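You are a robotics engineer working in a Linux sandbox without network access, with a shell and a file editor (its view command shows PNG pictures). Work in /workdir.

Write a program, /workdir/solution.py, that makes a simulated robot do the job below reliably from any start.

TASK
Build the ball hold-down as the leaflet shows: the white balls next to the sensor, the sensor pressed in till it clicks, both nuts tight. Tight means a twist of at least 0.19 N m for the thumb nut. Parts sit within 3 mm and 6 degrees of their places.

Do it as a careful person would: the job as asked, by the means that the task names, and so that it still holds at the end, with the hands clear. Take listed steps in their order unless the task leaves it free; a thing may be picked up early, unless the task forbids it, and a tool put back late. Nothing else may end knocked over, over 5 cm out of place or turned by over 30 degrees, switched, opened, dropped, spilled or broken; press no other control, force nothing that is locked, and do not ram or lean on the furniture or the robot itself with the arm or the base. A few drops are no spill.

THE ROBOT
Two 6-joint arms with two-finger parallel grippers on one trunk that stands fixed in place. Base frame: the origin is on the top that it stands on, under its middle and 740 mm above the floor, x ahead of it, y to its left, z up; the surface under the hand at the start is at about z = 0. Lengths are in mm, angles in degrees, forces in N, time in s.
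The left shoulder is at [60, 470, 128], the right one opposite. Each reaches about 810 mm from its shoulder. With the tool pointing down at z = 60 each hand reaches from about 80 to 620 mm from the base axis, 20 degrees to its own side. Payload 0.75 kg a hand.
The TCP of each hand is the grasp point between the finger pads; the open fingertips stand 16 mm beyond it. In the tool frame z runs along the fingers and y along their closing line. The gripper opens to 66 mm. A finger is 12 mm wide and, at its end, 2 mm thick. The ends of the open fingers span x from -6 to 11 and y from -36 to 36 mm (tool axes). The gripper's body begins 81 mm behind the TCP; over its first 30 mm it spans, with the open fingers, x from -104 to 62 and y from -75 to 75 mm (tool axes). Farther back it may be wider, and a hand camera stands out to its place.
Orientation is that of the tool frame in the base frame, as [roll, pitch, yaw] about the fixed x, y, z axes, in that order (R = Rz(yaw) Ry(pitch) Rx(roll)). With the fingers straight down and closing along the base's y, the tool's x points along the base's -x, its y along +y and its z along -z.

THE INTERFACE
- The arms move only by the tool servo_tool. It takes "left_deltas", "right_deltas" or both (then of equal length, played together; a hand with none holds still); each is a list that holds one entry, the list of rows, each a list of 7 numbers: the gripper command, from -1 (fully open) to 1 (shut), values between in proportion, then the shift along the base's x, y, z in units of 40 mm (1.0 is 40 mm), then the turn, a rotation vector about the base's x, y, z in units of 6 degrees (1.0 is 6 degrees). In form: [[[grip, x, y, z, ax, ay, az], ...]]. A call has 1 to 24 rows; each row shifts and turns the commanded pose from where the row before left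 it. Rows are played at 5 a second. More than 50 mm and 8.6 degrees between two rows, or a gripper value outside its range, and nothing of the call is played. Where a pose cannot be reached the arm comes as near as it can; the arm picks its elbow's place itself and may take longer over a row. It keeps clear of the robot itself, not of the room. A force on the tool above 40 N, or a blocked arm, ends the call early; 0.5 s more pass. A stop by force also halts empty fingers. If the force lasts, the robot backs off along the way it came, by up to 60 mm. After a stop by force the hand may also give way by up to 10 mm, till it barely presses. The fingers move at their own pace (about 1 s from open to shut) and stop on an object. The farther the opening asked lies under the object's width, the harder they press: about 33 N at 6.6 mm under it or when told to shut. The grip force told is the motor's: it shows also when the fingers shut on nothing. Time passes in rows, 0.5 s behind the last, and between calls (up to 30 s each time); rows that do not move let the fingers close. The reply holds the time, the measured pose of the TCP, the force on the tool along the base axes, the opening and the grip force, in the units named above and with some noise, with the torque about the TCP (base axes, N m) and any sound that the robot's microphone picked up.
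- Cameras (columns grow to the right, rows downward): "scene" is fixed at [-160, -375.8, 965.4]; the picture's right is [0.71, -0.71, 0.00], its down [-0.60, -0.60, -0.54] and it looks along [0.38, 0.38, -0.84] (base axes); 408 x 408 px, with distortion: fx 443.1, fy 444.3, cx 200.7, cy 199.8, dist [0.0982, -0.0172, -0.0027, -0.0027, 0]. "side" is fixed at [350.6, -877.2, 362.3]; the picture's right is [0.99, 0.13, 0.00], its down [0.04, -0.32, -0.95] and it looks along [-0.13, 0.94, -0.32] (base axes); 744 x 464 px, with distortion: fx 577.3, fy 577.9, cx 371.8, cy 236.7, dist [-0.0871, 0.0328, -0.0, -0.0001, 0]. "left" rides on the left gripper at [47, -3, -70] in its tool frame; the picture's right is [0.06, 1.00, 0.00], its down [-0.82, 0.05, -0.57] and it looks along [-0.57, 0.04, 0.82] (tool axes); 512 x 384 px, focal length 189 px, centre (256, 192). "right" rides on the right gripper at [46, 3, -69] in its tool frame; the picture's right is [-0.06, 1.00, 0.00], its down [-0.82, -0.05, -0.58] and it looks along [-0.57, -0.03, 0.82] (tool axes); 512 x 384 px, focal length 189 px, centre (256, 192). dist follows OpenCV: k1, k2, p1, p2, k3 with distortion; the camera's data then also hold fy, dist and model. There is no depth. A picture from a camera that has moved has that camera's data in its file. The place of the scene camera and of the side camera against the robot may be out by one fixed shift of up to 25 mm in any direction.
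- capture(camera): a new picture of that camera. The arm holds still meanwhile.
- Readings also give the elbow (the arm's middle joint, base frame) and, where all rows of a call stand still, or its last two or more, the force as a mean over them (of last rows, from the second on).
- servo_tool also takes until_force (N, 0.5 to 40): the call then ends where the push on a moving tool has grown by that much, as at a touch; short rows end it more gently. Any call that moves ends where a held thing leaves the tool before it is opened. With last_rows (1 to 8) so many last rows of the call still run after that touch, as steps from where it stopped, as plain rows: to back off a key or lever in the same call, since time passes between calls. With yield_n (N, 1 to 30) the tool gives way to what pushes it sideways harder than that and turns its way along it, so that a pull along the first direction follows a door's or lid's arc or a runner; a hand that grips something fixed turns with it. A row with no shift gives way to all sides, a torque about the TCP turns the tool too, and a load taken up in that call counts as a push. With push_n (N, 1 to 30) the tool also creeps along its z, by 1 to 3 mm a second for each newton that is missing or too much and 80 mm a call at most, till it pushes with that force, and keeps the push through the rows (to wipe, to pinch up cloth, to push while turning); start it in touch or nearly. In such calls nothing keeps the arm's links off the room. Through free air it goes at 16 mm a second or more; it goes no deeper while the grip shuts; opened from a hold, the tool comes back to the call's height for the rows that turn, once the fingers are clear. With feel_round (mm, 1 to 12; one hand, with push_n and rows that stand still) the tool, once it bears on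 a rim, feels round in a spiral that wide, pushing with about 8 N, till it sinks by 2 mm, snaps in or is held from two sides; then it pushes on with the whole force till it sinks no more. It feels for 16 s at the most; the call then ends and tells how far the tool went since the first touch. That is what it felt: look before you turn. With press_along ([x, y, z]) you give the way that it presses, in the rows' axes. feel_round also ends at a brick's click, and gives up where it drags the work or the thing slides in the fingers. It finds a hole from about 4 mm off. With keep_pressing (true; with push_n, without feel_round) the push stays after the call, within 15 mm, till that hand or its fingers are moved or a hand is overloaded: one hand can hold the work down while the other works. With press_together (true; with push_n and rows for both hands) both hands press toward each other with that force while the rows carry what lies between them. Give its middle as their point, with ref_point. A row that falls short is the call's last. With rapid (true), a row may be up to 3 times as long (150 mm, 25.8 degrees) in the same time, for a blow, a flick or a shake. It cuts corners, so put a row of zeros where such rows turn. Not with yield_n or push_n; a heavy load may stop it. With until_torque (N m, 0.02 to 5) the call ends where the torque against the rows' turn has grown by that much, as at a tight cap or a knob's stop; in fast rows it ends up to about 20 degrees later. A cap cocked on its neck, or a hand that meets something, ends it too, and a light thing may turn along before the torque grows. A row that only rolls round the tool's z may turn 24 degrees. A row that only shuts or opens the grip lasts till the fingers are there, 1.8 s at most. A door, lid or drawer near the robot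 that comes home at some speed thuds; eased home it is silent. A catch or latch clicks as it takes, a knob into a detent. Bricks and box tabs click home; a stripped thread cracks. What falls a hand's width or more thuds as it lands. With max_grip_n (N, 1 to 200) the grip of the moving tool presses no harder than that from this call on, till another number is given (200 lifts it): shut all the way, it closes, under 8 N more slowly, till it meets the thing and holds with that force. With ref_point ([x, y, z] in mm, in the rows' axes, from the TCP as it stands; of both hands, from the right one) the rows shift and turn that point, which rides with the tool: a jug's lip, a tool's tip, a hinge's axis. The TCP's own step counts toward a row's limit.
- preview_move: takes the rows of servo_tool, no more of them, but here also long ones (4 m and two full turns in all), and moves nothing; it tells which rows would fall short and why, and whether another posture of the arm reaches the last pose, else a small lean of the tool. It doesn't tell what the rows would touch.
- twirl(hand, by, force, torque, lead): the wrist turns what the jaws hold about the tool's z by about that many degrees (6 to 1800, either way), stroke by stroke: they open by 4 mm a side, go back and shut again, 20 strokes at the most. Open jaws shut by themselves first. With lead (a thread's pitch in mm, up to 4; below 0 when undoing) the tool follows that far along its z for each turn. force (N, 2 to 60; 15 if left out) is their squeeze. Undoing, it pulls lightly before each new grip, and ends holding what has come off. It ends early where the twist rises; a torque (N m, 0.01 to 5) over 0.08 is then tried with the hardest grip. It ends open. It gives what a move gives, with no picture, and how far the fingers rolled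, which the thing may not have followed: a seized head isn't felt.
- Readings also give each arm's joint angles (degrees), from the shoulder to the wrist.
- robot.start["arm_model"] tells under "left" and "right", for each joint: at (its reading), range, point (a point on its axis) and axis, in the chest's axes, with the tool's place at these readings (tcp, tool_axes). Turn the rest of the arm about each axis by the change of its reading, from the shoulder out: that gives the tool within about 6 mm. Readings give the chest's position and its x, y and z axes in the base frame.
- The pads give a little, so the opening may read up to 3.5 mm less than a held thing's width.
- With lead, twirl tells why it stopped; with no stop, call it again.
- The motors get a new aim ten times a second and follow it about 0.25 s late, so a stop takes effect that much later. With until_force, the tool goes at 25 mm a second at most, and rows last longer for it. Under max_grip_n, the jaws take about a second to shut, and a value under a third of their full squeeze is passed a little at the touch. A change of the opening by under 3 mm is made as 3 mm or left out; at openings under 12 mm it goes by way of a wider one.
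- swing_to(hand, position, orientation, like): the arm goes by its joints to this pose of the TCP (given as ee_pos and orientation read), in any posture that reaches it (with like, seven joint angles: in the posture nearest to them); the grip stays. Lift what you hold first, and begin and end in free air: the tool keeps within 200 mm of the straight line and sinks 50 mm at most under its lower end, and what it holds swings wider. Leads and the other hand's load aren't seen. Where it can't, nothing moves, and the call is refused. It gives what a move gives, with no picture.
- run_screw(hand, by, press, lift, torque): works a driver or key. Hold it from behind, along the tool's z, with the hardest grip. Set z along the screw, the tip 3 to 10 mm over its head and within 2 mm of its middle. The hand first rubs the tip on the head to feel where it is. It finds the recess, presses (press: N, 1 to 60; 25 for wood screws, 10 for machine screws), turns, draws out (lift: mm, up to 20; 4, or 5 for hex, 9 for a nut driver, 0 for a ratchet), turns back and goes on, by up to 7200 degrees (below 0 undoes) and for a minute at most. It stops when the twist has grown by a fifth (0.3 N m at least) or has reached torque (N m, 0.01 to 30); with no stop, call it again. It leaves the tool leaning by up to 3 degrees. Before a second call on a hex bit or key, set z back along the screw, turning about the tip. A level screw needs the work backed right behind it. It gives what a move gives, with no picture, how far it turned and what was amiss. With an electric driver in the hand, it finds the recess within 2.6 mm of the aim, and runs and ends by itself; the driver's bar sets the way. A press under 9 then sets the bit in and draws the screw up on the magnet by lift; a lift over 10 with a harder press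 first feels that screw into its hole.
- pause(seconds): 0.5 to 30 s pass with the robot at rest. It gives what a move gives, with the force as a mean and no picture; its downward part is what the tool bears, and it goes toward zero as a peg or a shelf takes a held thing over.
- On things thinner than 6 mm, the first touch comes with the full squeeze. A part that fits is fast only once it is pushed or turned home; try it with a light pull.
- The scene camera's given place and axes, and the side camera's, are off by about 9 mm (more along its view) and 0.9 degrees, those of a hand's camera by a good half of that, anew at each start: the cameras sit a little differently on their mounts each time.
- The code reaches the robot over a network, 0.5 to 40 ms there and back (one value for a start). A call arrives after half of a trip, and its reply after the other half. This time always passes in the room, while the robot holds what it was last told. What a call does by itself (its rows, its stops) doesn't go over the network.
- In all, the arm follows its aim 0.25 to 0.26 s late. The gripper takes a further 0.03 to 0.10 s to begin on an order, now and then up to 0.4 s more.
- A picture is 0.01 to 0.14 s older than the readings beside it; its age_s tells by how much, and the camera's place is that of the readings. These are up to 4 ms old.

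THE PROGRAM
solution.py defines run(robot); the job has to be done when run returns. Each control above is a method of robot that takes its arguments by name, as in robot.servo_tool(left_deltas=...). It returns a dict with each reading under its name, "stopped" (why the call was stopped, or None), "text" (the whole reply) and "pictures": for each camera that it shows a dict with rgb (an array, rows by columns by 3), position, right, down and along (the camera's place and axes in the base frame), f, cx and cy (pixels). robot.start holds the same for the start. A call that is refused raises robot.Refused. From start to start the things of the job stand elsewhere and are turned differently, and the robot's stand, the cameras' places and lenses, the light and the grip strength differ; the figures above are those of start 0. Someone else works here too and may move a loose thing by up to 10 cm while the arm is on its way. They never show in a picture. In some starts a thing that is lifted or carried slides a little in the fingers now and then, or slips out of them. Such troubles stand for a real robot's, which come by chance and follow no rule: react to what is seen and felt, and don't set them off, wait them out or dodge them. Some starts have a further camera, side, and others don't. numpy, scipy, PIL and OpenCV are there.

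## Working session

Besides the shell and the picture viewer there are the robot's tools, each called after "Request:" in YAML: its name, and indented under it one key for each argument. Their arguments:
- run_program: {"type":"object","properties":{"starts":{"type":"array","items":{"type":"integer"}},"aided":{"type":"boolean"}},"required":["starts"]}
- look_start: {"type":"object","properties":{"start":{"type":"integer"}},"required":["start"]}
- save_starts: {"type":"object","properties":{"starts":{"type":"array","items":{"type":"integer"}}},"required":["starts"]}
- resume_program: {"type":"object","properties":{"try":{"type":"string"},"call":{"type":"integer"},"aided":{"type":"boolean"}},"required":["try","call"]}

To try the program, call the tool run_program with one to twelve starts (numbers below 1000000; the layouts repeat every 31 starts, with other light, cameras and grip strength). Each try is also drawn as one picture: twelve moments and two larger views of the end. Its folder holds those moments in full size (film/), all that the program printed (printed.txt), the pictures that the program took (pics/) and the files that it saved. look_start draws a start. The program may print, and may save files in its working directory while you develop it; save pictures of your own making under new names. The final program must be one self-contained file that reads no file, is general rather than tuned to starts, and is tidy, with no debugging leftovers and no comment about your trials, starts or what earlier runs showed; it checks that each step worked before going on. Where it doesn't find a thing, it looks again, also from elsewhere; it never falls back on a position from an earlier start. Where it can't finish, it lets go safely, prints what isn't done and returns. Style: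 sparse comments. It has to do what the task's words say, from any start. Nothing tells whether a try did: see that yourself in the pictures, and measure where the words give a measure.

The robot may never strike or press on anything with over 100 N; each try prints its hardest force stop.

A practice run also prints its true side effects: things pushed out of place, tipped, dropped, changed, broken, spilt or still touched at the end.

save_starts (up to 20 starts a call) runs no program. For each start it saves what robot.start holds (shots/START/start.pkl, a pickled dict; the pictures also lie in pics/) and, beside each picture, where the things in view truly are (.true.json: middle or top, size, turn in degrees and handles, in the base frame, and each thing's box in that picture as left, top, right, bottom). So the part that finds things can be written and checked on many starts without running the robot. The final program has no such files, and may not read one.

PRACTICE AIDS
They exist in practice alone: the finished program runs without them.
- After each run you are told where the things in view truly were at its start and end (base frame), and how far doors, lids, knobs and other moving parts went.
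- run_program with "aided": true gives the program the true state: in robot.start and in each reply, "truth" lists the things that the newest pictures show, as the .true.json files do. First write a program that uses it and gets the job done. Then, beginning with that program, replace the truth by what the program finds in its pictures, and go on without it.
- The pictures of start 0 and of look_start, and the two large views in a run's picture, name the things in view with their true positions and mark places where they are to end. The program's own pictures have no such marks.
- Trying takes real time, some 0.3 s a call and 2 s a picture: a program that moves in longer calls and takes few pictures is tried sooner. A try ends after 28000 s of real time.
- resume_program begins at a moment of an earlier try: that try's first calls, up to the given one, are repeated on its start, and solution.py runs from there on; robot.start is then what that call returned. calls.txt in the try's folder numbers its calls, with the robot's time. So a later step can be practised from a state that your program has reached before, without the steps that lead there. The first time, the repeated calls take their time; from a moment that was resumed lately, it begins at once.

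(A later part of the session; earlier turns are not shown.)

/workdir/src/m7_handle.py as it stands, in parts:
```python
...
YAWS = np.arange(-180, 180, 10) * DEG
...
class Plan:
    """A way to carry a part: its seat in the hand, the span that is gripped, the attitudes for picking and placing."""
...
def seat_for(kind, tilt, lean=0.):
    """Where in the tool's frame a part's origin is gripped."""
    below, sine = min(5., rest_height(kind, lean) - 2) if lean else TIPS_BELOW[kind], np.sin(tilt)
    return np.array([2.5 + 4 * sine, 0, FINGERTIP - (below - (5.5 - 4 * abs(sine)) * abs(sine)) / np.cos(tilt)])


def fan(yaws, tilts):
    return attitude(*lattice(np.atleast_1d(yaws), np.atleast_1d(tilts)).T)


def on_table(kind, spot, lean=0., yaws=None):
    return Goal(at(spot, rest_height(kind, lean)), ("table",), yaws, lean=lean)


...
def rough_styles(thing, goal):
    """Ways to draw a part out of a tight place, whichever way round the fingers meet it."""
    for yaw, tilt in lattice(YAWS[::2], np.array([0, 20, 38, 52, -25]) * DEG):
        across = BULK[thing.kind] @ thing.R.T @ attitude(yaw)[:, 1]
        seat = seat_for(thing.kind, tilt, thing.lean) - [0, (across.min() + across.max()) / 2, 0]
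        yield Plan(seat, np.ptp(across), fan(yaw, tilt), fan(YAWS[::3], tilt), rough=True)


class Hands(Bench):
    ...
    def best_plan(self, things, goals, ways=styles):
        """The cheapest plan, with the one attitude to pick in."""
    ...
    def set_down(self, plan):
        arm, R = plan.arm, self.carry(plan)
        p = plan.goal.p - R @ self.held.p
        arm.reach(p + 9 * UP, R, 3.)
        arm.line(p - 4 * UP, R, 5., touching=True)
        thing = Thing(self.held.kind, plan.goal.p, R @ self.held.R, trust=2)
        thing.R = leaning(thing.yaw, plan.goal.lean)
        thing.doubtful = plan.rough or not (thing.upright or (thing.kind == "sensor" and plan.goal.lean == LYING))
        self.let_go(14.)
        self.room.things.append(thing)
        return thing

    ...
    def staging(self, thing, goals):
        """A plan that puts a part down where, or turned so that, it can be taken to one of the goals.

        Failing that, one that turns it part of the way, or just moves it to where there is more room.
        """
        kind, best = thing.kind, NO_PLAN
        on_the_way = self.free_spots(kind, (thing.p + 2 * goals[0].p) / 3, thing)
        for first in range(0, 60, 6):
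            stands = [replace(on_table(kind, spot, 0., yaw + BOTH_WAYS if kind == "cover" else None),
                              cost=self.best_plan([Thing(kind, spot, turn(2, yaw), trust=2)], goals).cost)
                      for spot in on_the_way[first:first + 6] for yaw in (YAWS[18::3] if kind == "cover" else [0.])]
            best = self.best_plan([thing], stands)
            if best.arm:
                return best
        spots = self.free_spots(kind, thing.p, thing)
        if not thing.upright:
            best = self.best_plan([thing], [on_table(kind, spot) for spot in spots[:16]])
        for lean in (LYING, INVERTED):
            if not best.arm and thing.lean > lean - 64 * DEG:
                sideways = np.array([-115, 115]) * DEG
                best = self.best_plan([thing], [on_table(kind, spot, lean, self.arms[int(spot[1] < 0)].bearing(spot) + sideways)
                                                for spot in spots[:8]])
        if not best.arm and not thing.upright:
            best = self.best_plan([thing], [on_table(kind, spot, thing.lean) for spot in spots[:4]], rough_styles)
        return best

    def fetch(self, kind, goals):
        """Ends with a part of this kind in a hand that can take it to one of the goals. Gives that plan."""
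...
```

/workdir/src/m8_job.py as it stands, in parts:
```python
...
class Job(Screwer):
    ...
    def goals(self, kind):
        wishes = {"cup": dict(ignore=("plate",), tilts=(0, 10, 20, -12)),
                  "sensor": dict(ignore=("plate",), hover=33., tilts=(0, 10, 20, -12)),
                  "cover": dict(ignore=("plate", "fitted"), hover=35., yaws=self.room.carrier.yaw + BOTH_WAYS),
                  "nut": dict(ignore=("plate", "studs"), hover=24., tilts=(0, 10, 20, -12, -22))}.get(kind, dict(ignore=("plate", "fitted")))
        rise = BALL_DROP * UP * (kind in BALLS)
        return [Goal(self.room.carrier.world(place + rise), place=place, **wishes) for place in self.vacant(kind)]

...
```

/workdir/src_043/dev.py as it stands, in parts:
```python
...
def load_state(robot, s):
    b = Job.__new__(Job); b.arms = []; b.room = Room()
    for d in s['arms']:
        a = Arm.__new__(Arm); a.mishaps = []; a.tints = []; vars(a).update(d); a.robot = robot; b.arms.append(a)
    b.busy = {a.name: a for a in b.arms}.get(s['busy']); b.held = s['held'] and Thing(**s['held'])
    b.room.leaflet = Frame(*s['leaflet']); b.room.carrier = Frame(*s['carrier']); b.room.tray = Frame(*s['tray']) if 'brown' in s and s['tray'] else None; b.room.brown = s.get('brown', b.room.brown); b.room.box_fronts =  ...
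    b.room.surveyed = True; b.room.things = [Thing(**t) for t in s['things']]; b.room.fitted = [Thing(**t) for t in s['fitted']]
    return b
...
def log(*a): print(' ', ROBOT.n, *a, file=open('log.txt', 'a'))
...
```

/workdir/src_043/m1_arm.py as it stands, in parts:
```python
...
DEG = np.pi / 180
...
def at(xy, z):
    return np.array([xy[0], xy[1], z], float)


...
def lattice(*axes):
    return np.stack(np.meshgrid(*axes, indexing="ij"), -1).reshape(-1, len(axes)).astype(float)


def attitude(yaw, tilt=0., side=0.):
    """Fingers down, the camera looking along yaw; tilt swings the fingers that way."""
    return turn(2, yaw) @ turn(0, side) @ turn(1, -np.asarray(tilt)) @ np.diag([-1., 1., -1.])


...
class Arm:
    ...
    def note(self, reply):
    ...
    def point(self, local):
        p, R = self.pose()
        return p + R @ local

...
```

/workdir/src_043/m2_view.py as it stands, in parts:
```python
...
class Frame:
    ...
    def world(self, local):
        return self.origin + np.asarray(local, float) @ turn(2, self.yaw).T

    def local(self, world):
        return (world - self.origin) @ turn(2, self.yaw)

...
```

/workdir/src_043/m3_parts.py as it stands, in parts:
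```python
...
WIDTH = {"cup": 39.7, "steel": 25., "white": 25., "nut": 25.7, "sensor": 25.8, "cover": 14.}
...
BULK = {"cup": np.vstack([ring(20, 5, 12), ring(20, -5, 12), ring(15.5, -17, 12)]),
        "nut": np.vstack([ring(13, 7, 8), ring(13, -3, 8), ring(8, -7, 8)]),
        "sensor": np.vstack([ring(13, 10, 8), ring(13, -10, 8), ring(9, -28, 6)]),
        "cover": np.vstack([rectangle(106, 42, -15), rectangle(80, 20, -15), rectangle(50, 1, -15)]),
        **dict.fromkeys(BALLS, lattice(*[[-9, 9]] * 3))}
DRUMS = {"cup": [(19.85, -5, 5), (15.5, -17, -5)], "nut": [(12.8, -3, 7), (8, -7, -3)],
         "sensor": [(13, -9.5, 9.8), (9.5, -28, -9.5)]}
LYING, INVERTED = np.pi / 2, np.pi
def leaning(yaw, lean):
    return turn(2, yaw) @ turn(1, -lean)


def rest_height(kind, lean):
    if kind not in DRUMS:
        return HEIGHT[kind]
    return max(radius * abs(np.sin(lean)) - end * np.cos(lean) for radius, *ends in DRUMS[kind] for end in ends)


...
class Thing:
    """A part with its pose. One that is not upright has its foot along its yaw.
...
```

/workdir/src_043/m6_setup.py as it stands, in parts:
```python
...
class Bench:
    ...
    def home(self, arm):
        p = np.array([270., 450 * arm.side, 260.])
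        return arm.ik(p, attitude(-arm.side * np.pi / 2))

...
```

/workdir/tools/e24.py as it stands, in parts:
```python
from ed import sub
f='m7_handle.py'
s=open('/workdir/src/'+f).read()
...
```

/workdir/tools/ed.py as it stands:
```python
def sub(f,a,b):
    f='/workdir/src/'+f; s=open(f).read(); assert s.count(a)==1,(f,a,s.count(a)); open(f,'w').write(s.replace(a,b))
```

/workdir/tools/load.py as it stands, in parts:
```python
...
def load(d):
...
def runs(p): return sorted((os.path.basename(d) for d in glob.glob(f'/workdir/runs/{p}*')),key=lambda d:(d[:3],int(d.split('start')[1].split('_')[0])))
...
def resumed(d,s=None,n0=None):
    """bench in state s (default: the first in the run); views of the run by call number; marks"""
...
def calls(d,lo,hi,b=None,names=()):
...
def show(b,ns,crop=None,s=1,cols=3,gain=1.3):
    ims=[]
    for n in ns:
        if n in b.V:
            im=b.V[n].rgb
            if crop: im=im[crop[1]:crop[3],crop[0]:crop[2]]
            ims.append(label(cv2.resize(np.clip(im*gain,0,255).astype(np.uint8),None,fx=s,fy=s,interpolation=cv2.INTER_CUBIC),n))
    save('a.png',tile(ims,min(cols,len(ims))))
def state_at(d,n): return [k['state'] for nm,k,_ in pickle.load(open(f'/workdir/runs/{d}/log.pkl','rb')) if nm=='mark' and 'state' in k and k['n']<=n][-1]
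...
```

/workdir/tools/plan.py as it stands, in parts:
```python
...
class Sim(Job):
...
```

Request:
run_program:
  starts: [147,149,144,156,157,158,160,161,162,163,164,165]

```text
start 147: the program ran to its end; ended at 900 s after 585 calls; force stops 0; side effects: none; picture: runs/046_start147/film.png
truly, at the start (base frame, mm): ball carrier middle [298.0, 10.0, 31.0], turned -82.0 degrees; ball cup middle [435.0, -77.0, 11.0], turned 135.0 degrees; ball cup middle [282.0, 307.0, 11.0], turned -95.0 degrees; ball cup middle [309.0, 209.0, 11.0], turned 114.0 degrees; ball cup middle [116.0, 59.0, 11.0], turned 23.0 degrees; ball cup middle [162.0, 138.0, 11.0], turned -11.0 degrees; ball cup middle [163.0, 343.0, 11.0], turned 42.0 degrees; steel ball middle [336.0, -304.0, 13.0], turned 7.0 degrees; steel ball middle [174.0, -83.0, 13.0], turned 9.0 degrees; steel ball middle [285.0, -337.0, 25.0], turned 31.0 degrees; steel ball middle [153.0, -253.0, 13.0], turned -101.0 degrees; nylon ball middle [271.0, -162.0, 13.0], turned 6.0 degrees; nylon ball middle [135.0, -364.0, 13.0], turned -63.0 degrees; ball cover middle [481.0, 298.0, 14.0], turned 175.0 degrees; thumb nut middle [400.0, -181.0, 7.0], turned 93.0 degrees; thumb nut middle [448.0, -305.0, 7.0], turned 162.0 degrees
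truly, at the end (base frame, mm): ball carrier middle [291.0, 11.0, 31.0], turned -84.0 degrees; ball cup middle [268.0, -26.0, 25.0], turned 104.0 degrees; ball cup middle [310.0, 87.0, 25.0], turned -117.0 degrees; ball cup middle [316.0, 33.0, 25.0], turned 101.0 degrees; ball cup middle [322.0, -21.0, 25.0], turned 51.0 degrees; ball cup middle [262.0, 27.0, 25.0], turned 26.0 degrees; ball cup middle [256.0, 81.0, 25.0], turned -29.0 degrees; steel ball middle [310.0, 87.0, 23.0], turned 65.0 degrees; steel ball middle [262.0, 27.0, 23.0], turned -13.0 degrees; steel ball middle [316.0, 33.0, 23.0], turned 34.0 degrees; steel ball middle [256.0, 81.0, 23.0], turned -96.0 degrees; nylon ball middle [322.0, -21.0, 23.0], turned -15.0 degrees; nylon ball middle [268.0, -26.0, 23.0], turned -22.0 degrees; ball cover middle [289.0, 30.0, 53.0], turned 96.0 degrees; thumb nut middle [300.0, -63.0, 52.0], turned 40.0 degrees; thumb nut middle [279.0, 124.0, 52.0], turned 179.0 degrees
the sensor clicked home
a nut took a twist of 0.32 N m
a nut took a twist of 0.28 N m
all steps gone through

start 149: the program ran to its end; ended at 1084 s after 727 calls; force stops 0; side effects: none; picture: runs/046_start149/film.png
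truly, at the start (base frame, mm): ball carrier middle [250.0, 152.0, 31.0], turned -174.0 degrees; ball cup middle [154.0, 279.0, 11.0], turned -62.0 degrees; ball cup middle [84.0, -34.0, 11.0], turned 101.0 degrees; ball cup middle [542.0, 242.0, 11.0], turned 12.0 degrees; ball cup middle [161.0, 0.0, 11.0], turned 148.0 degrees; ball cup middle [240.0, 507.0, 11.0], turned 145.0 degrees; ball cup middle [182.0, 365.0, 11.0], turned -44.0 degrees; steel ball middle [171.0, -191.0, 25.0], turned -23.0 degrees; steel ball middle [238.0, -48.0, 13.0], turned 109.0 degrees; steel ball middle [223.0, -356.0, 13.0], turned 102.0 degrees; steel ball middle [81.0, -216.0, 13.0], turned 113.0 degrees; nylon ball middle [316.0, -55.0, 13.0], turned -172.0 degrees; nylon ball middle [127.0, -293.0, 13.0], turned 141.0 degrees; ball cover middle [345.0, 340.0, 14.0], turned -90.0 degrees; thumb nut middle [301.0, -138.0, 7.0], turned 77.0 degrees; thumb nut middle [404.0, -223.0, 7.0], turned 27.0 degrees
truly, at the end (base frame, mm): ball carrier middle [237.0, 167.0, 31.0], turned -165.0 degrees; ball cup middle [262.0, 146.0, 25.0], turned -42.0 degrees; ball cup middle [197.0, 183.0, 25.0], turned 73.0 degrees; ball cup middle [211.0, 132.0, 25.0], turned 12.0 degrees; ball cup middle [248.0, 198.0, 25.0], turned -163.0 degrees; ball cup middle [315.0, 160.0, 25.0], turned 15.0 degrees; ball cup middle [300.0, 212.0, 25.0], turned -5.0 degrees; steel ball middle [248.0, 198.0, 23.0], turned 11.0 degrees; steel ball middle [262.0, 146.0, 23.0], turned 99.0 degrees; steel ball middle [315.0, 160.0, 23.0], turned 141.0 degrees; steel ball middle [300.0, 212.0, 23.0], turned 171.0 degrees; nylon ball middle [211.0, 132.0, 23.0], turned -148.0 degrees; nylon ball middle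 [197.0, 183.0, 23.0], turned 179.0 degrees; ball cover middle [255.0, 172.0, 53.0], turned 15.0 degrees; thumb nut middle [165.0, 147.0, 52.0], turned 96.0 degrees; thumb nut middle [346.0, 197.0, 52.0], turned -137.0 degrees
the cup has turned between the fingers
the sensor is not where it was seen
the sensor clicked home
a nut took a twist of 0.37 N m
a nut took a twist of 0.29 N m
all steps gone through

start 144: the program ran to its end; ended at 880 s after 584 calls; force stops 0; side effects: none; picture: runs/046_start144/film.png
truly, at the start (base frame, mm): ball carrier middle [185.0, -89.0, 31.0], turned -179.0 degrees; ball cup middle [228.0, 244.0, 11.0], turned -134.0 degrees; ball cup middle [384.0, -22.0, 11.0], turned 154.0 degrees; ball cup middle [385.0, 66.0, 11.0], turned -141.0 degrees; ball cup middle [96.0, 145.0, 11.0], turned 112.0 degrees; ball cup middle [176.0, 91.0, 11.0], turned 150.0 degrees; ball cup middle [260.0, 391.0, 11.0], turned -58.0 degrees; steel ball middle [290.0, -270.0, 22.0], turned -90.0 degrees; steel ball middle [184.0, -176.0, 13.0], turned 5.0 degrees; steel ball middle [376.0, -364.0, 13.0], turned 64.0 degrees; steel ball middle [139.0, -232.0, 13.0], turned -83.0 degrees; nylon ball middle [290.0, -220.0, 22.0], turned -90.0 degrees; nylon ball middle [71.0, -227.0, 13.0], turned 63.0 degrees; ball cover middle [378.0, 269.0, 14.0], turned 88.0 degrees; thumb nut middle [449.0, -62.0, 7.0], turned -56.0 degrees; thumb nut middle [413.0, -126.0, 7.0], turned 170.0 degrees
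truly, at the end (base frame, mm): ball carrier middle [185.0, -93.0, 31.0], turned -179.0 degrees; ball cup middle [257.0, -65.0, 25.0], turned -124.0 degrees; ball cup middle [204.0, -66.0, 25.0], turned 172.0 degrees; ball cup middle [151.0, -121.0, 25.0], turned -151.0 degrees; ball cup middle [205.0, -120.0, 25.0], turned 142.0 degrees; ball cup middle [259.0, -119.0, 25.0], turned 130.0 degrees; ball cup middle [150.0, -67.0, 25.0], turned -37.0 degrees; steel ball middle [204.0, -66.0, 23.0], turned -91.0 degrees; steel ball middle [257.0, -65.0, 23.0], turned 20.0 degrees; steel ball middle [259.0, -119.0, 23.0], turned 24.0 degrees; steel ball middle [205.0, -120.0, 23.0], turned -62.0 degrees; nylon ball middle [151.0, -121.0, 23.0], turned -10.0 degrees; nylon ball middle [150.0, -67.0, 23.0], turned 38.0 degrees; ball cover middle [204.0, -93.0, 53.0], turned -179.0 degrees; thumb nut middle [110.0, -94.0, 52.0], turned -71.0 degrees; thumb nut middle [298.0, -92.0, 52.0], turned 118.0 degrees
the sensor clicked home
a nut took a twist of 0.38 N m
a nut took a twist of 0.35 N m
all steps gone through

start 156: the program ran to its end; ended at 1072 s after 701 calls; force stops 0; side effects: none; picture: runs/046_start156/film.png
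truly, at the start (base frame, mm): ball carrier middle [265.0, 32.0, 31.0], turned -92.0 degrees; ball cup middle [-45.0, 203.0, 11.0], turned -158.0 degrees; ball cup middle [376.0, 97.0, 11.0], turned -93.0 degrees; ball cup middle [120.0, 43.0, 11.0], turned -59.0 degrees; ball cup middle [23.0, 155.0, 11.0], turned -168.0 degrees; ball cup middle [-19.0, 307.0, 11.0], turned 164.0 degrees; ball cup middle [385.0, 175.0, 11.0], turned -153.0 degrees; steel ball middle [278.0, -214.0, 22.0], turned -91.0 degrees; steel ball middle [83.0, -34.0, 13.0], turned 50.0 degrees; steel ball middle [263.0, -347.0, 13.0], turned 8.0 degrees; steel ball middle [139.0, -137.0, 13.0], turned -28.0 degrees; nylon ball middle [279.0, -164.0, 22.0], turned -91.0 degrees; nylon ball middle [86.0, -300.0, 13.0], turned 10.0 degrees; ball cover middle [445.0, 404.0, 14.0], turned 68.0 degrees; thumb nut middle [375.0, -76.0, 7.0], turned -65.0 degrees; thumb nut middle [365.0, -153.0, 7.0], turned 53.0 degrees
truly, at the end (base frame, mm): ball carrier middle [256.0, 30.0, 31.0], turned -92.0 degrees; ball cup middle [285.0, 103.0, 25.0], turned -140.0 degrees; ball cup middle [284.0, 49.0, 25.0], turned -82.0 degrees; ball cup middle [282.0, -5.0, 25.0], turned -29.0 degrees; ball cup middle [230.0, 51.0, 25.0], turned -167.0 degrees; ball cup middle [231.0, 104.0, 25.0], turned 113.0 degrees; ball cup middle [228.0, -3.0, 25.0], turned -93.0 degrees; steel ball middle [231.0, 104.0, 23.0], turned -85.0 degrees; steel ball middle [285.0, 103.0, 23.0], turned 11.0 degrees; steel ball middle [230.0, 51.0, 23.0], turned 49.0 degrees; steel ball middle [284.0, 49.0, 23.0], turned -45.0 degrees; nylon ball middle [282.0, -5.0, 23.0], turned -91.0 degrees; nylon ball middle [228.0, -3.0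, 23.0], turned 28.0 degrees; ball cover middle [257.0, 49.0, 53.0], turned -92.0 degrees; thumb nut middle [259.0, 144.0, 52.0], turned -152.0 degrees; thumb nut middle [254.0, -44.0, 52.0], turned 1.0 degrees
the sensor is not where it was seen
the sensor is not in the hand
the sensor clicked home
the nut is not where it was seen
a nut took a twist of 0.33 N m
a nut took a twist of 0.32 N m
all steps gone through

start 157: the program ran to its end; ended at 909 s after 578 calls; force stops 1, the hardest at 40 N; side effects: none; picture: runs/046_start157/film.png
truly, at the start (base frame, mm): ball carrier middle [275.0, 21.0, 31.0], turned 90.0 degrees; ball cup middle [110.0, 206.0, 11.0], turned -2.0 degrees; ball cup middle [328.0, 275.0, 11.0], turned -156.0 degrees; ball cup middle [135.0, 338.0, 11.0], turned 71.0 degrees; ball cup middle [267.0, 351.0, 11.0], turned -36.0 degrees; ball cup middle [174.0, 211.0, 11.0], turned -98.0 degrees; ball cup middle [323.0, 194.0, 11.0], turned 1.0 degrees; steel ball middle [290.0, -270.0, 22.0], turned -90.0 degrees; steel ball middle [395.0, -145.0, 13.0], turned 180.0 degrees; steel ball middle [290.0, -320.0, 22.0], turned -90.0 degrees; steel ball middle [176.0, -167.0, 13.0], turned 118.0 degrees; nylon ball middle [404.0, -83.0, 13.0], turned 69.0 degrees; nylon ball middle [191.0, -399.0, 13.0], turned -126.0 degrees; ball cover middle [488.0, 257.0, 14.0], turned -36.0 degrees; thumb nut middle [419.0, -231.0, 7.0], turned -133.0 degrees; thumb nut middle [367.0, -223.0, 7.0], turned -13.0 degrees
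truly, at the end (base frame, mm): ball carrier middle [272.0, 19.0, 31.0], turned 89.0 degrees; ball cup middle [243.0, -54.0, 25.0], turned -2.0 degrees; ball cup middle [298.0, -1.0, 25.0], turned 174.0 degrees; ball cup middle [297.0, -55.0, 25.0], turned -150.0 degrees; ball cup middle [299.0, 53.0, 25.0], turned -69.0 degrees; ball cup middle [246.0, 54.0, 25.0], turned 142.0 degrees; ball cup middle [244.0, 1.0, 25.0], turned 70.0 degrees; steel ball middle [244.0, 1.0, 23.0], turned -108.0 degrees; steel ball middle [243.0, -54.0, 23.0], turned -180.0 degrees; steel ball middle [297.0, -55.0, 23.0], turned -68.0 degrees; steel ball middle [298.0, -1.0, 23.0], turned 78.0 degrees; nylon ball middle [299.0, 53.0, 23.0], turned -30.0 degrees; nylon ball middle [246.0, 54.0, 23.0], turned -73.0 degrees; ball cover middle [271.0, 1.0, 53.0], turned 89.0 degrees; thumb nut middle [274.0, 94.0, 52.0], turned -84.0 degrees; thumb nut middle [269.0, -94.0, 52.0], turned 25.0 degrees
the cup is not where it was seen
the sensor clicked home
a nut took a twist of 0.28 N m
a nut took a twist of 0.32 N m
all steps gone through

start 158: the program ran to its end; ended at 768 s after 425 calls; force stops 0; side effects: none; picture: runs/046_start158/film.png
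truly, at the start (base frame, mm): ball carrier middle [334.0, 28.0, 31.0], turned -85.0 degrees; ball cup middle [497.0, 269.0, 11.0], turned -42.0 degrees; ball cup middle [212.0, 9.0, 11.0], turned 37.0 degrees; ball cup middle [196.0, 366.0, 11.0], turned -130.0 degrees; ball cup middle [181.0, 81.0, 11.0], turned -45.0 degrees; ball cup middle [226.0, 264.0, 11.0], turned -20.0 degrees; ball cup middle [288.0, 352.0, 11.0], turned 146.0 degrees; steel ball middle [295.0, -260.0, 25.0], turned -178.0 degrees; steel ball middle [183.0, -111.0, 13.0], turned 3.0 degrees; steel ball middle [283.0, -440.0, 13.0], turned -124.0 degrees; steel ball middle [241.0, -273.0, 22.0], turned -89.0 degrees; nylon ball middle [290.0, -221.0, 22.0], turned -89.0 degrees; nylon ball middle [149.0, -309.0, 13.0], turned -36.0 degrees; ball cover middle [382.0, 290.0, 14.0], turned -89.0 degrees; thumb nut middle [377.0, -200.0, 7.0], turned 38.0 degrees; thumb nut middle [412.0, -308.0, 7.0], turned -152.0 degrees
truly, at the end (base frame, mm): ball carrier middle [334.0, 28.0, 31.0], turned -85.0 degrees; ball cup middle [359.0, 49.0, 25.0], turned -173.0 degrees; ball cup middle [310.0, -9.0, 25.0], turned 66.0 degrees; ball cup middle [364.0, -4.0, 25.0], turned 0.0 degrees; ball cup middle [355.0, 103.0, 25.0], turned -54.0 degrees; ball cup middle [306.0, 45.0, 25.0], turned -49.0 degrees; ball cup middle [301.0, 99.0, 25.0], turned 16.0 degrees; steel ball middle [355.0, 103.0, 23.0], turned 141.0 degrees; steel ball middle [306.0, 45.0, 23.0], turned 25.0 degrees; steel ball middle [359.0, 49.0, 23.0], turned -79.0 degrees; steel ball middle [301.0, 99.0, 23.0], turned -17.0 degrees; nylon ball middle [310.0, -9.0, 23.0], turned -33.0 degrees; nylon ball middle [364.0,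 -4.0, 23.0], turned -12.0 degrees; ball cover middle [333.0, 47.0, 54.0], turned -85.0 degrees; thumb nut middle [270.0, 47.0, 13.0], turned 83.0 degrees; thumb nut middle [412.0, -308.0, 7.0], turned -152.0 degrees
the sensor is not in the hand
the sensor clicked home
the nut hangs by its edge
the right arm was stopped on its way
the nut cannot be brought to its place
the nut cannot be brought to its place
the nut cannot be brought to its place
gave up on the nut
not done: the nuts, tightening the nuts

start 160: the program ran to its end; ended at 929 s after 606 calls; force stops 0; side effects: none; picture: runs/046_start160/film.png
truly, at the start (base frame, mm): ball carrier middle [323.0, -19.0, 31.0], turned 22.0 degrees; ball cup middle [230.0, 301.0, 11.0], turned -72.0 degrees; ball cup middle [106.0, 137.0, 11.0], turned -160.0 degrees; ball cup middle [96.0, 248.0, 11.0], turned 105.0 degrees; ball cup middle [328.0, 167.0, 11.0], turned 84.0 degrees; ball cup middle [188.0, 429.0, 11.0], turned -67.0 degrees; ball cup middle [178.0, 223.0, 11.0], turned -26.0 degrees; steel ball middle [290.0, -270.0, 22.0], turned -90.0 degrees; steel ball middle [84.0, -164.0, 13.0], turned 119.0 degrees; steel ball middle [290.0, -320.0, 22.0], turned -90.0 degrees; steel ball middle [248.0, -276.0, 25.0], turned -4.0 degrees; nylon ball middle [245.0, -147.0, 13.0], turned 72.0 degrees; nylon ball middle [120.0, -302.0, 13.0], turned 133.0 degrees; ball cover middle [461.0, 341.0, 14.0], turned 90.0 degrees; thumb nut middle [451.0, -202.0, 7.0], turned -156.0 degrees; thumb nut middle [385.0, -199.0, 7.0], turned 91.0 degrees
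truly, at the end (base frame, mm): ball carrier middle [322.0, -20.0, 31.0], turned 26.0 degrees; ball cup middle [244.0, -28.0, 25.0], turned -8.0 degrees; ball cup middle [341.0, 20.0, 25.0], turned -86.0 degrees; ball cup middle [268.0, -77.0, 25.0], turned -150.0 degrees; ball cup middle [292.0, -4.0, 25.0], turned 78.0 degrees; ball cup middle [365.0, -29.0, 25.0], turned 157.0 degrees; ball cup middle [316.0, -53.0, 25.0], turned -22.0 degrees; steel ball middle [268.0, -77.0, 23.0], turned -64.0 degrees; steel ball middle [316.0, -53.0, 23.0], turned 121.0 degrees; steel ball middle [292.0, -4.0, 23.0], turned -125.0 degrees; steel ball middle [244.0, -28.0, 23.0], turned 41.0 degrees; nylon ball middle [365.0, -29.0, 23.0], turned 30.0 degrees; nylon ball middle [341.0, 20.0, 23.0], turned 118.0 degrees; ball cover middle [304.0, -29.0, 53.0], turned -154.0 degrees; thumb nut middle [389.0, 13.0, 52.0], turned -114.0 degrees; thumb nut middle [220.0, -70.0, 52.0], turned 122.0 degrees
the left arm was stopped on its way
the sensor clicked home
a nut took a twist of 0.31 N m
a nut took a twist of 0.33 N m
all steps gone through

start 161: the program ran to its end; ended at 938 s after 629 calls; force stops 0; side effects: none; picture: runs/046_start161/film.png
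truly, at the start (base frame, mm): ball carrier middle [325.0, -3.0, 31.0], turned -1.0 degrees; ball cup middle [225.0, 317.0, 11.0], turned 27.0 degrees; ball cup middle [169.0, 203.0, 11.0], turned -132.0 degrees; ball cup middle [288.0, 123.0, 11.0], turned -163.0 degrees; ball cup middle [127.0, 51.0, 11.0], turned -37.0 degrees; ball cup middle [52.0, 199.0, 11.0], turned 136.0 degrees; ball cup middle [349.0, 268.0, 11.0], turned -28.0 degrees; steel ball middle [294.0, -297.0, 22.0], turned -92.0 degrees; steel ball middle [216.0, -102.0, 13.0], turned -21.0 degrees; steel ball middle [292.0, -347.0, 22.0], turned -92.0 degrees; steel ball middle [244.0, -295.0, 22.0], turned -92.0 degrees; nylon ball middle [160.0, -143.0, 13.0], turned 44.0 degrees; nylon ball middle [87.0, -287.0, 13.0], turned -34.0 degrees; ball cover middle [506.0, 381.0, 14.0], turned 121.0 degrees; thumb nut middle [421.0, -219.0, 7.0], turned -119.0 degrees; thumb nut middle [483.0, -267.0, 7.0], turned 33.0 degrees
truly, at the end (base frame, mm): ball carrier middle [322.0, -10.0, 31.0], turned -1.0 degrees; ball cup middle [356.0, 17.0, 25.0], turned 58.0 degrees; ball cup middle [248.0, -35.0, 25.0], turned -70.0 degrees; ball cup middle [355.0, -37.0, 25.0], turned -142.0 degrees; ball cup middle [302.0, -36.0, 25.0], turned -16.0 degrees; ball cup middle [303.0, 17.0, 25.0], turned 147.0 degrees; ball cup middle [249.0, 19.0, 25.0], turned -118.0 degrees; steel ball middle [249.0, 19.0, 23.0], turned -129.0 degrees; steel ball middle [302.0, -36.0, 23.0], turned -40.0 degrees; steel ball middle [303.0, 17.0, 23.0], turned -52.0 degrees; steel ball middle [248.0, -35.0, 23.0], turned 32.0 degrees; nylon ball middle [355.0, -37.0, 23.0], turned 2.0 degrees; nylon ball middle [356.0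, 17.0, 23.0], turned -72.0 degrees; ball cover middle [302.0, -10.0, 53.0], turned 179.0 degrees; thumb nut middle [208.0, -8.0, 52.0], turned -83.0 degrees; thumb nut middle [396.0, -11.0, 52.0], turned 43.0 degrees
the sensor clicked home
the left arm was stopped on its way
a nut took a twist of 0.26 N m
a nut took a twist of 0.31 N m
all steps gone through

start 162: the program ran to its end; ended at 1178 s after 723 calls; force stops 0; side effects: none; picture: runs/046_start162/film.png
truly, at the start (base frame, mm): ball carrier middle [284.0, 57.0, 31.0], turned -86.0 degrees; ball cup middle [414.0, -53.0, 11.0], turned 1.0 degrees; ball cup middle [259.0, 255.0, 11.0], turned 19.0 degrees; ball cup middle [215.0, -117.0, 11.0], turned -174.0 degrees; ball cup middle [119.0, 114.0, 11.0], turned 31.0 degrees; ball cup middle [103.0, 206.0, 11.0], turned 29.0 degrees; ball cup middle [92.0, 328.0, 11.0], turned -71.0 degrees; steel ball middle [303.0, -272.0, 25.0], turned 47.0 degrees; steel ball middle [178.0, -207.0, 13.0], turned -52.0 degrees; steel ball middle [224.0, -432.0, 13.0], turned 29.0 degrees; steel ball middle [152.0, -267.0, 13.0], turned -75.0 degrees; nylon ball middle [290.0, -220.0, 22.0], turned -90.0 degrees; nylon ball middle [102.0, -240.0, 13.0], turned 170.0 degrees; ball cover middle [495.0, 360.0, 14.0], turned 131.0 degrees; thumb nut middle [420.0, -136.0, 7.0], turned 51.0 degrees; thumb nut middle [380.0, -236.0, 7.0], turned -26.0 degrees
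truly, at the end (base frame, mm): ball carrier middle [278.0, 54.0, 31.0], turned -85.0 degrees; ball cup middle [304.0, 76.0, 25.0], turned 1.0 degrees; ball cup middle [250.0, 71.0, 25.0], turned 0.0 degrees; ball cup middle [254.0, 17.0, 25.0], turned -144.0 degrees; ball cup middle [308.0, 22.0, 25.0], turned 112.0 degrees; ball cup middle [299.0, 129.0, 25.0], turned 61.0 degrees; ball cup middle [245.0, 124.0, 25.0], turned -99.0 degrees; steel ball middle [250.0, 71.0, 23.0], turned 47.0 degrees; steel ball middle [304.0, 76.0, 23.0], turned 3.0 degrees; steel ball middle [299.0, 129.0, 23.0], turned 119.0 degrees; steel ball middle [245.0, 124.0, 23.0], turned -136.0 degrees; nylon ball middle [308.0, 22.0, 23.0], turned -54.0 degrees; nylon ball middle [254.0, 17.0, 23.0], turned -168.0 degrees; ball cover middle [277.0, 73.0, 53.0], turned 95.0 degrees; thumb nut middle [285.0, -21.0, 52.0], turned 11.0 degrees; thumb nut middle [268.0, 167.0, 52.0], turned 162.0 degrees
the sensor clicked home
the right arm was stopped on its way
the right arm was stopped on its way
a nut took a twist of 0.28 N m
a nut took a twist of 0.29 N m
all steps gone through

start 163: the program ran to its end; ended at 995 s after 668 calls; force stops 0; side effects: none; picture: runs/046_start163/film.png
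truly, at the start (base frame, mm): ball carrier middle [264.0, 39.0, 31.0], turned -85.0 degrees; ball cup middle [197.0, 216.0, 11.0], turned -82.0 degrees; ball cup middle [370.0, 54.0, 11.0], turned -85.0 degrees; ball cup middle [14.0, 149.0, 11.0], turned 36.0 degrees; ball cup middle [404.0, 175.0, 11.0], turned 59.0 degrees; ball cup middle [164.0, 352.0, 11.0], turned -27.0 degrees; ball cup middle [152.0, 141.0, 11.0], turned 95.0 degrees; steel ball middle [286.0, -253.0, 13.0], turned -146.0 degrees; steel ball middle [172.0, -85.0, 13.0], turned 178.0 degrees; steel ball middle [245.0, -341.0, 13.0], turned -74.0 degrees; steel ball middle [92.0, -133.0, 13.0], turned -155.0 degrees; nylon ball middle [322.0, -131.0, 13.0], turned -80.0 degrees; nylon ball middle [141.0, -304.0, 13.0], turned 34.0 degrees; ball cover middle [483.0, 350.0, 14.0], turned 164.0 degrees; thumb nut middle [375.0, -55.0, 7.0], turned -15.0 degrees; thumb nut middle [387.0, -161.0, 7.0], turned 13.0 degrees
truly, at the end (base frame, mm): ball carrier middle [258.0, 43.0, 31.0], turned -83.0 degrees; ball cup middle [282.0, 65.0, 25.0], turned -60.0 degrees; ball cup middle [276.0, 118.0, 25.0], turned -143.0 degrees; ball cup middle [228.0, 58.0, 25.0], turned 111.0 degrees; ball cup middle [235.0, 5.0, 25.0], turned 82.0 degrees; ball cup middle [289.0, 12.0, 25.0], turned -104.0 degrees; ball cup middle [222.0, 112.0, 25.0], turned 138.0 degrees; steel ball middle [276.0, 118.0, 23.0], turned -59.0 degrees; steel ball middle [282.0, 65.0, 23.0], turned 161.0 degrees; steel ball middle [222.0, 112.0, 23.0], turned -64.0 degrees; steel ball middle [228.0, 58.0, 23.0], turned -113.0 degrees; nylon ball middle [289.0, 12.0, 23.0], turned -99.0 degrees; nylon ball middle [235.0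, 5.0, 23.0], turned 116.0 degrees; ball cover middle [255.0, 63.0, 53.0], turned 97.0 degrees; thumb nut middle [267.0, -31.0, 52.0], turned -42.0 degrees; thumb nut middle [244.0, 155.0, 52.0], turned 55.0 degrees
the cup is not where it was seen
the sensor clicked home
a nut took a twist of 0.24 N m
a nut took a twist of 0.24 N m
all steps gone through

start 164: the program ran to its end; ended at 900 s after 608 calls; force stops 0; side effects: none; picture: runs/046_start164/film.png
truly, at the start (base frame, mm): ball carrier middle [292.0, 57.0, 31.0], turned -94.0 degrees; ball cup middle [425.0, 56.0, 11.0], turned -13.0 degrees; ball cup middle [212.0, 375.0, 11.0], turned -121.0 degrees; ball cup middle [109.0, 78.0, 11.0], turned 102.0 degrees; ball cup middle [166.0, -52.0, 11.0], turned -155.0 degrees; ball cup middle [309.0, 257.0, 11.0], turned 26.0 degrees; ball cup middle [427.0, 211.0, 11.0], turned 34.0 degrees; steel ball middle [168.0, -280.0, 22.0], turned -111.0 degrees; steel ball middle [144.0, -227.0, 25.0], turned 169.0 degrees; steel ball middle [385.0, -388.0, 13.0], turned -124.0 degrees; steel ball middle [121.0, -261.0, 22.0], turned -111.0 degrees; nylon ball middle [387.0, -172.0, 13.0], turned -178.0 degrees; nylon ball middle [103.0, -308.0, 22.0], turned -111.0 degrees; ball cover middle [409.0, 410.0, 14.0], turned -14.0 degrees; thumb nut middle [449.0, -65.0, 7.0], turned 11.0 degrees; thumb nut middle [369.0, -333.0, 7.0], turned -5.0 degrees
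truly, at the end (base frame, mm): ball carrier middle [286.0, 56.0, 31.0], turned -94.0 degrees; ball cup middle [315.0, 74.0, 25.0], turned 16.0 degrees; ball cup middle [265.0, 131.0, 25.0], turned 144.0 degrees; ball cup middle [311.0, 20.0, 25.0], turned 172.0 degrees; ball cup middle [257.0, 24.0, 25.0], turned -126.0 degrees; ball cup middle [319.0, 128.0, 25.0], turned 35.0 degrees; ball cup middle [261.0, 77.0, 25.0], turned 34.0 degrees; steel ball middle [265.0, 131.0, 23.0], turned -47.0 degrees; steel ball middle [319.0, 128.0, 23.0], turned -24.0 degrees; steel ball middle [315.0, 74.0, 23.0], turned -157.0 degrees; nylon ball middle [257.0, 24.0, 23.0], turned -118.0 degrees; nylon ball middle [311.0, 20.0, 23.0], turned -136.0 degrees; ball cover middle [288.0, 76.0, 54.0], turned -94.0 degrees; thumb nut middle [294.0, 169.0, 52.0], turned -167.0 degrees; thumb nut middle [281.0, -18.0, 52.0], turned 16.0 degrees; card sensor middle [279.0, -52.0, 27.0], turned 80.0 degrees
the sensor clicked home
a nut took a twist of 0.26 N m
a nut took a twist of 0.29 N m
all steps gone through

start 165: the program ran to its end; ended at 894 s after 589 calls; force stops 0; side effects: none; picture: runs/046_start165/film.png
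truly, at the start (base frame, mm): ball carrier middle [280.0, 19.0, 31.0], turned -96.0 degrees; ball cup middle [412.0, 22.0, 11.0], turned 138.0 degrees; ball cup middle [166.0, 150.0, 11.0], turned 53.0 degrees; ball cup middle [197.0, 388.0, 11.0], turned 32.0 degrees; ball cup middle [63.0, 179.0, 11.0], turned -109.0 degrees; ball cup middle [188.0, 222.0, 11.0], turned 29.0 degrees; ball cup middle [215.0, 471.0, 11.0], turned 22.0 degrees; steel ball middle [451.0, -207.0, 13.0], turned 155.0 degrees; steel ball middle [157.0, -67.0, 13.0], turned -83.0 degrees; steel ball middle [303.0, -299.0, 25.0], turned 34.0 degrees; steel ball middle [151.0, -153.0, 13.0], turned 143.0 degrees; nylon ball middle [385.0, -63.0, 13.0], turned 134.0 degrees; nylon ball middle [198.0, -381.0, 13.0], turned 50.0 degrees; ball cover middle [336.0, 280.0, 14.0], turned -71.0 degrees; thumb nut middle [438.0, -161.0, 7.0], turned 14.0 degrees; thumb nut middle [434.0, -259.0, 7.0], turned 78.0 degrees
truly, at the end (base frame, mm): ball carrier middle [276.0, 18.0, 31.0], turned -96.0 degrees; ball cup middle [251.0, 40.0, 25.0], turned 158.0 degrees; ball cup middle [245.0, -14.0, 25.0], turned 12.0 degrees; ball cup middle [256.0, 94.0, 25.0], turned -79.0 degrees; ball cup middle [310.0, 88.0, 25.0], turned -90.0 degrees; ball cup middle [304.0, 34.0, 25.0], turned 59.0 degrees; ball cup middle [299.0, -20.0, 25.0], turned 90.0 degrees; steel ball middle [310.0, 88.0, 23.0], turned 174.0 degrees; steel ball middle [304.0, 34.0, 23.0], turned -97.0 degrees; steel ball middle [251.0, 40.0, 23.0], turned 50.0 degrees; steel ball middle [256.0, 94.0, 23.0], turned 124.0 degrees; nylon ball middle [299.0, -20.0, 23.0], turned 129.0 degrees; nylon ball middle [245.0, -14.0,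 23.0], turned 111.0 degrees; ball cover middle [278.0, 37.0, 53.0], turned -96.0 degrees; thumb nut middle [288.0, 131.0, 52.0], turned 62.0 degrees; thumb nut middle [268.0, -56.0, 52.0], turned 157.0 degrees
the cup is not where it was seen
the sensor clicked home
a nut took a twist of 0.30 N m
a nut took a twist of 0.32 N m
all steps gone through
```

```bash
cd /workdir/tools; grep -E "TROUBLE|examined|refit|relay" ../runs/046_start158/log.txt | cut -c1-200; grep -n -i "force" ../runs/046_start157/calls.txt | grep -iv "until_force" | head -3 | cut -c1-250; cat > q5.py <<'E'
from plan import *
b=resumed('046_start157')
for n,(nm,k,rep) in b.replies.items():
    if rep.get('stopped') and 'force' in str(rep['stopped']): calls('046_start157',n-4,n+2,b)
d='046_start158'
b=resumed(d,state_at(d,999))
for t in b.room.things: print(t.kind,t.p,t.yaw/DEG,t.lean/DEG,b.room.carrier.local(t.p),t.stray,t.doubtful)
print(b.room.carrier.yaw/DEG)
show(b,[n for n in b.V][-7:-1],s=.8)
E
python q5.py
```

```text
  156 refit 0.7279411764705882 [-0.7  0.  -1. ] 5.143419435999882 
  273 relay sensor right [ 420.9 -416.9   13. ] [ 140. -120.   28.] 0.0
  280 TROUBLE the sensor is not in the hand right [ 417.4 -410.4   76. ] 0.0 stopped in row 5 (right hand): the held thing left the tool; the commanded pose is now the measured one
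  295 examined sensor [ 429.9 -427.    13. ] (array([ 427. , -428.5,   28. ]), 0, -120) 
  346 TROUBLE the nut hangs by its edge right [338.1 -45.4  88.5] 24.8 None
  366 examined nut [170. -90.   7.] (array([169.3, -86.6,  12.7]), 61, 94) 
  366 relay nut right [169.3 -86.6  12.7] [170.  30.   7.] 0.0
  373 TROUBLE the right arm was stopped on its way right [166.1 -14.   73. ] 0.0 stopped in row 18 (right hand): the held thing left the tool; the commanded pose is now the measured one
  387 examined nut [264.4  48.2  13. ] (array([265.6,  48.9,  12.8]), 90, 171) 
  390 TROUBLE the nut cannot be brought to its place left [283.6  46.9 124.1] 66.0 None
  402 examined nut [265.6  48.9  12.8] (array([265.7,  48.6,  12.8]), 90, 173) 
  405 TROUBLE the nut cannot be brought to its place left [282.   49.6 124. ] 66.0 None
  417 examined nut [265.7  48.6  12.8] (array([265.6,  48.9,  12.8]), 90, 173) 
  420 TROUBLE the nut cannot be brought to its place left [282.7  47.5 124.7] 66.0 None
306 l 3 tips [280.8 124.7  35.8] tilt 1 F [-0.6, 1.6, 8.6] w 24.4  
307 l 3 tips [281.  124.7  35.5] tilt 1 F [-0.8, 2.7, 11.2] w 24.4  
308 l 6 push_n=15 tips [280.9 124.8  34.7] tilt 1 F [-2.3, 5.1, 15.1] w 24.4  
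309 l 6 push_n=22 tips [281.2 125.6  29.8] tilt 1 F [-3.6, 7.2, 21.9] w 24.4 snap 
310 l 1 tips [281.9 125.2  26.1] tilt 1 F [0.5, -0.1, 1.4] w 28.6  stopped in row 1 (left hand): the force on the tool passed its limit at 40 N (the readings are from after the stop); the commanded pose is now the measured one
311 l 4 tips [281.6 126.2  57.1] tilt 1 F [-0.3, -0.2, -1.9] w 32.6  
312 capture left
      tag=sits kind=sensor off=[ 0.06 -0.24  1.72] support=1.0 exposure=1.0
      tag=state kind=the sensor
      tag=state kind=pressing the sensor home
nut [ 410.77 -310.22    7.  ] -2.830278834973802 0.0 [364.89  50.7  -19.  ] False False
nut [265.64  48.88  12.8 ] 172.65437712431492 90.0 [ -5.7 -61.9 -13.2] True True
-84.89311812953447
```

View /workdir/v/a.png

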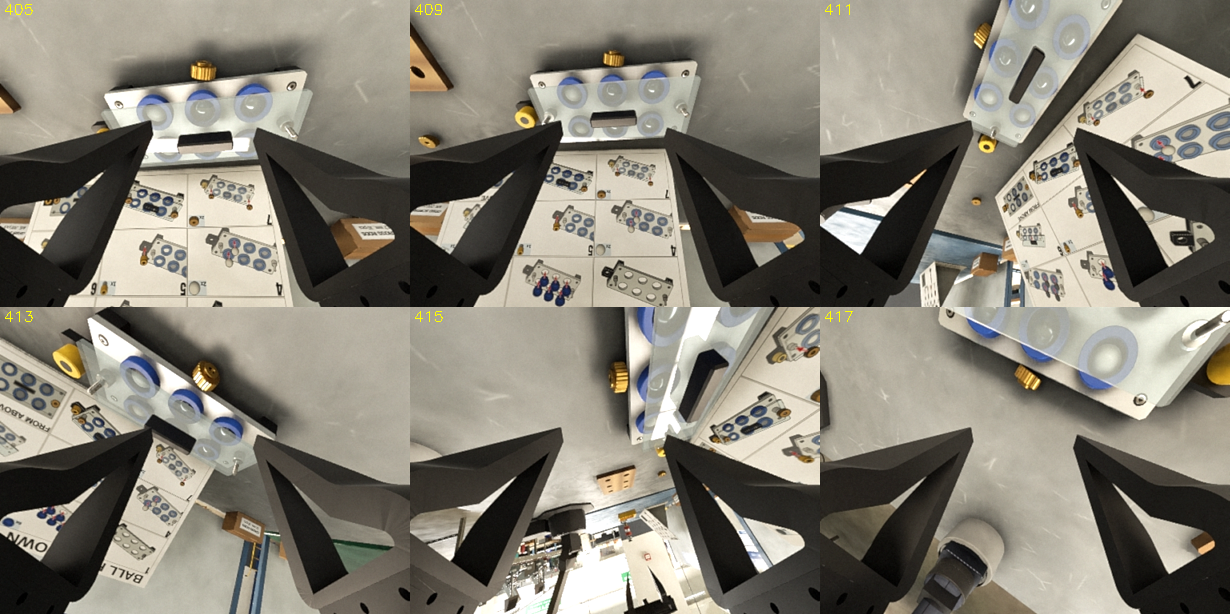

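```bash
cd /workdir/tools; cat > e1.py <<'E'
from ed import sub
sub('m7_handle.py','''    for yaw, tilt in lattice(YAWS[::2], np.array([0, 20, 38, 52, -25]) * DEG):
        across = BULK[thing.kind] @ thing.R.T @ attitude(yaw)[:, 1]
        seat = seat_for(thing.kind, tilt, thing.lean) - [0, (across.min() + across.max()) / 2, 0]
        yield Plan(seat, np.ptp(across), fan(yaw, tilt), fan(YAWS[::3], tilt), rough=True)
''','''    for yaw, tilt, shift in lattice(YAWS, np.array([0, 20, 38, 52, -25]) * DEG, [0, 3.5]):
        across = BULK[thing.kind] @ thing.R.T @ attitude(yaw)[:, 1]
        span = WIDTH[thing.kind] if thing.upright else np.ptp(across)
        seat = seat_for(thing.kind, tilt, thing.lean) - [0, (across.min() + across.max()) / 2, 0]
        seat += np.copysign(shift, tilt) * attitude(0., tilt)[0]
        yield Plan(seat, span, fan(yaw, tilt), fan(YAWS[::3], tilt), rough=True)
''')
sub('m7_handle.py','''        if not best.arm and not thing.upright:
            best = self.best_plan([thing], [on_table(kind, spot, thing.lean)''','''        if not best.arm and kind != "cover":
            best = self.best_plan([thing], [on_table(kind, spot, thing.lean)''')
sub('m7_handle.py','''        thing.doubtful = plan.rough or not (thing.upright or (thing.kind == "sensor" and plan.goal.lean == LYING))
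''','''        steady = thing.upright or (thing.kind == "sensor" and plan.goal.lean == LYING)
        thing.doubtful = thing.kind in DRUMS and (plan.rough or not steady)
''')
E
python e1.py; cat > pl4.py <<'E'
from plan import *
Sim.clear_doubts=lambda s,k:None
def go(st,kind,local,lean,yaw,stray=True):
    b=load_state(None,pickle.loads(pickle.dumps(st))); b.held=None; b.room.things=[t for t in b.room.things if t.kind!=kind]; b.room.fitted=[t for t in b.room.fitted if t.kind!=kind]
    t=Thing(kind,at(b.room.carrier.world(local),rest_height(kind,lean*DEG)),leaning(b.room.carrier.yaw+yaw*DEG,lean*DEG),stray=stray,trust=2); b.room.things.append(t)
    b.__class__=Sim; b.picks=0; b.tilts=[]
    for a in b.arms: a.q=a.meant=b.home(a)
    t0=time.time()
    try: p=b.fetch(kind,b.goals(kind)); r='ok %s'%b.tilts
    except Trouble as e: r='FAIL %s'%e
    print(kind,local,lean,yaw,r,'%.0fs'%(time.time()-t0),flush=True)
if __name__=='__main__':
    st=state_at('046_start158',999)
    go(st,'nut',(-5.7,-61.9,0),90,257.5)
    go(st,'nut',(-5.7,-60,0),90,90)
    go(st,'nut',(-5.7,-60,0),0,90)
    go(st,'nut',(-5.7,62,0),180,90)
    st=[k['state'] for n,k,_ in pickle.load(open('/workdir/runs/046_start158/log.pkl','rb')) if n=='mark' and k.get('kind')=='the steel balls' and 'state' in k][0]
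    go(st,'white',(20,-62,0),0,0,False)
    go(st,'white',(20,62,0),0,0,False)
    go(st,'sensor',(20,-64,0),90,0)
E
python pl4.py; cat > q4.py <<'E'
from load import *
for d in runs('046'):
    b=resumed(d); ns=[n for n,(nm,k,r) in b.replies.items() if 'push_n' in k]
    out=[]
    for n in range(ns[-1],ns[-1]+2):
        nm,k,rep=b.replies[n]; h='left' if 'left_deltas' in k else 'right'; a=b.arms[h=='right']; a.note(rep); out.append((round(a.point([3,0,16])[2],1),rep[h+'_wrist_force'][2]))
    print(d,len(ns),np.array(out).tolist())
E
python q4.py
```

```text
nut (-5.7, -61.9, 0) 90 257.5 ok [('nut', 20), ('nut', 36), ('nut', 0)] 19s
nut (-5.7, -60, 0) 90 90 ok [('nut', 51), ('nut', 0)] 2s
nut (-5.7, -60, 0) 0 90 ok [('nut', 52), ('nut', 0)] 22s
nut (-5.7, 62, 0) 180 90 FAIL no plan 14s
white (20, -62, 0) 0 0 ok [('white', 0), ('white', 0)] 15s
white (20, 62, 0) 0 0 ok [('white', 0), ('white', 0)] 14s
sensor (20, -64, 0) 90 0 ok [('sensor', 0), ('sensor', 0), ('sensor', 46), ('sensor', 0)] 23s
046_start144 1 [[29.8, 13.1], [25.6, 7.8]]
046_start147 1 [[29.6, 15.6], [25.8, 10.8]]
046_start149 1 [[29.8, 15.2], [29.9, 0.2]]
046_start156 2 [[31.3, 23.3], [26.3, 15.4]]
046_start157 2 [[29.8, 21.9], [26.1, 1.4]]
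046_start158 1 [[33.4, 17.4], [25.1, 7.6]]
046_start160 1 [[30.7, 15.7], [24.6, 7.4]]
046_start161 1 [[34.4, 15.9], [28.4, 9.2]]
046_start162 1 [[29.7, 16.8], [27.0, 13.0]]
046_start163 1 [[32.7, 17.5], [25.5, 8.6]]
046_start164 1 [[30.0, 16.6], [30.0, -0.6]]
046_start165 1 [[30.3, 17.4], [30.3, -0.2]]
```

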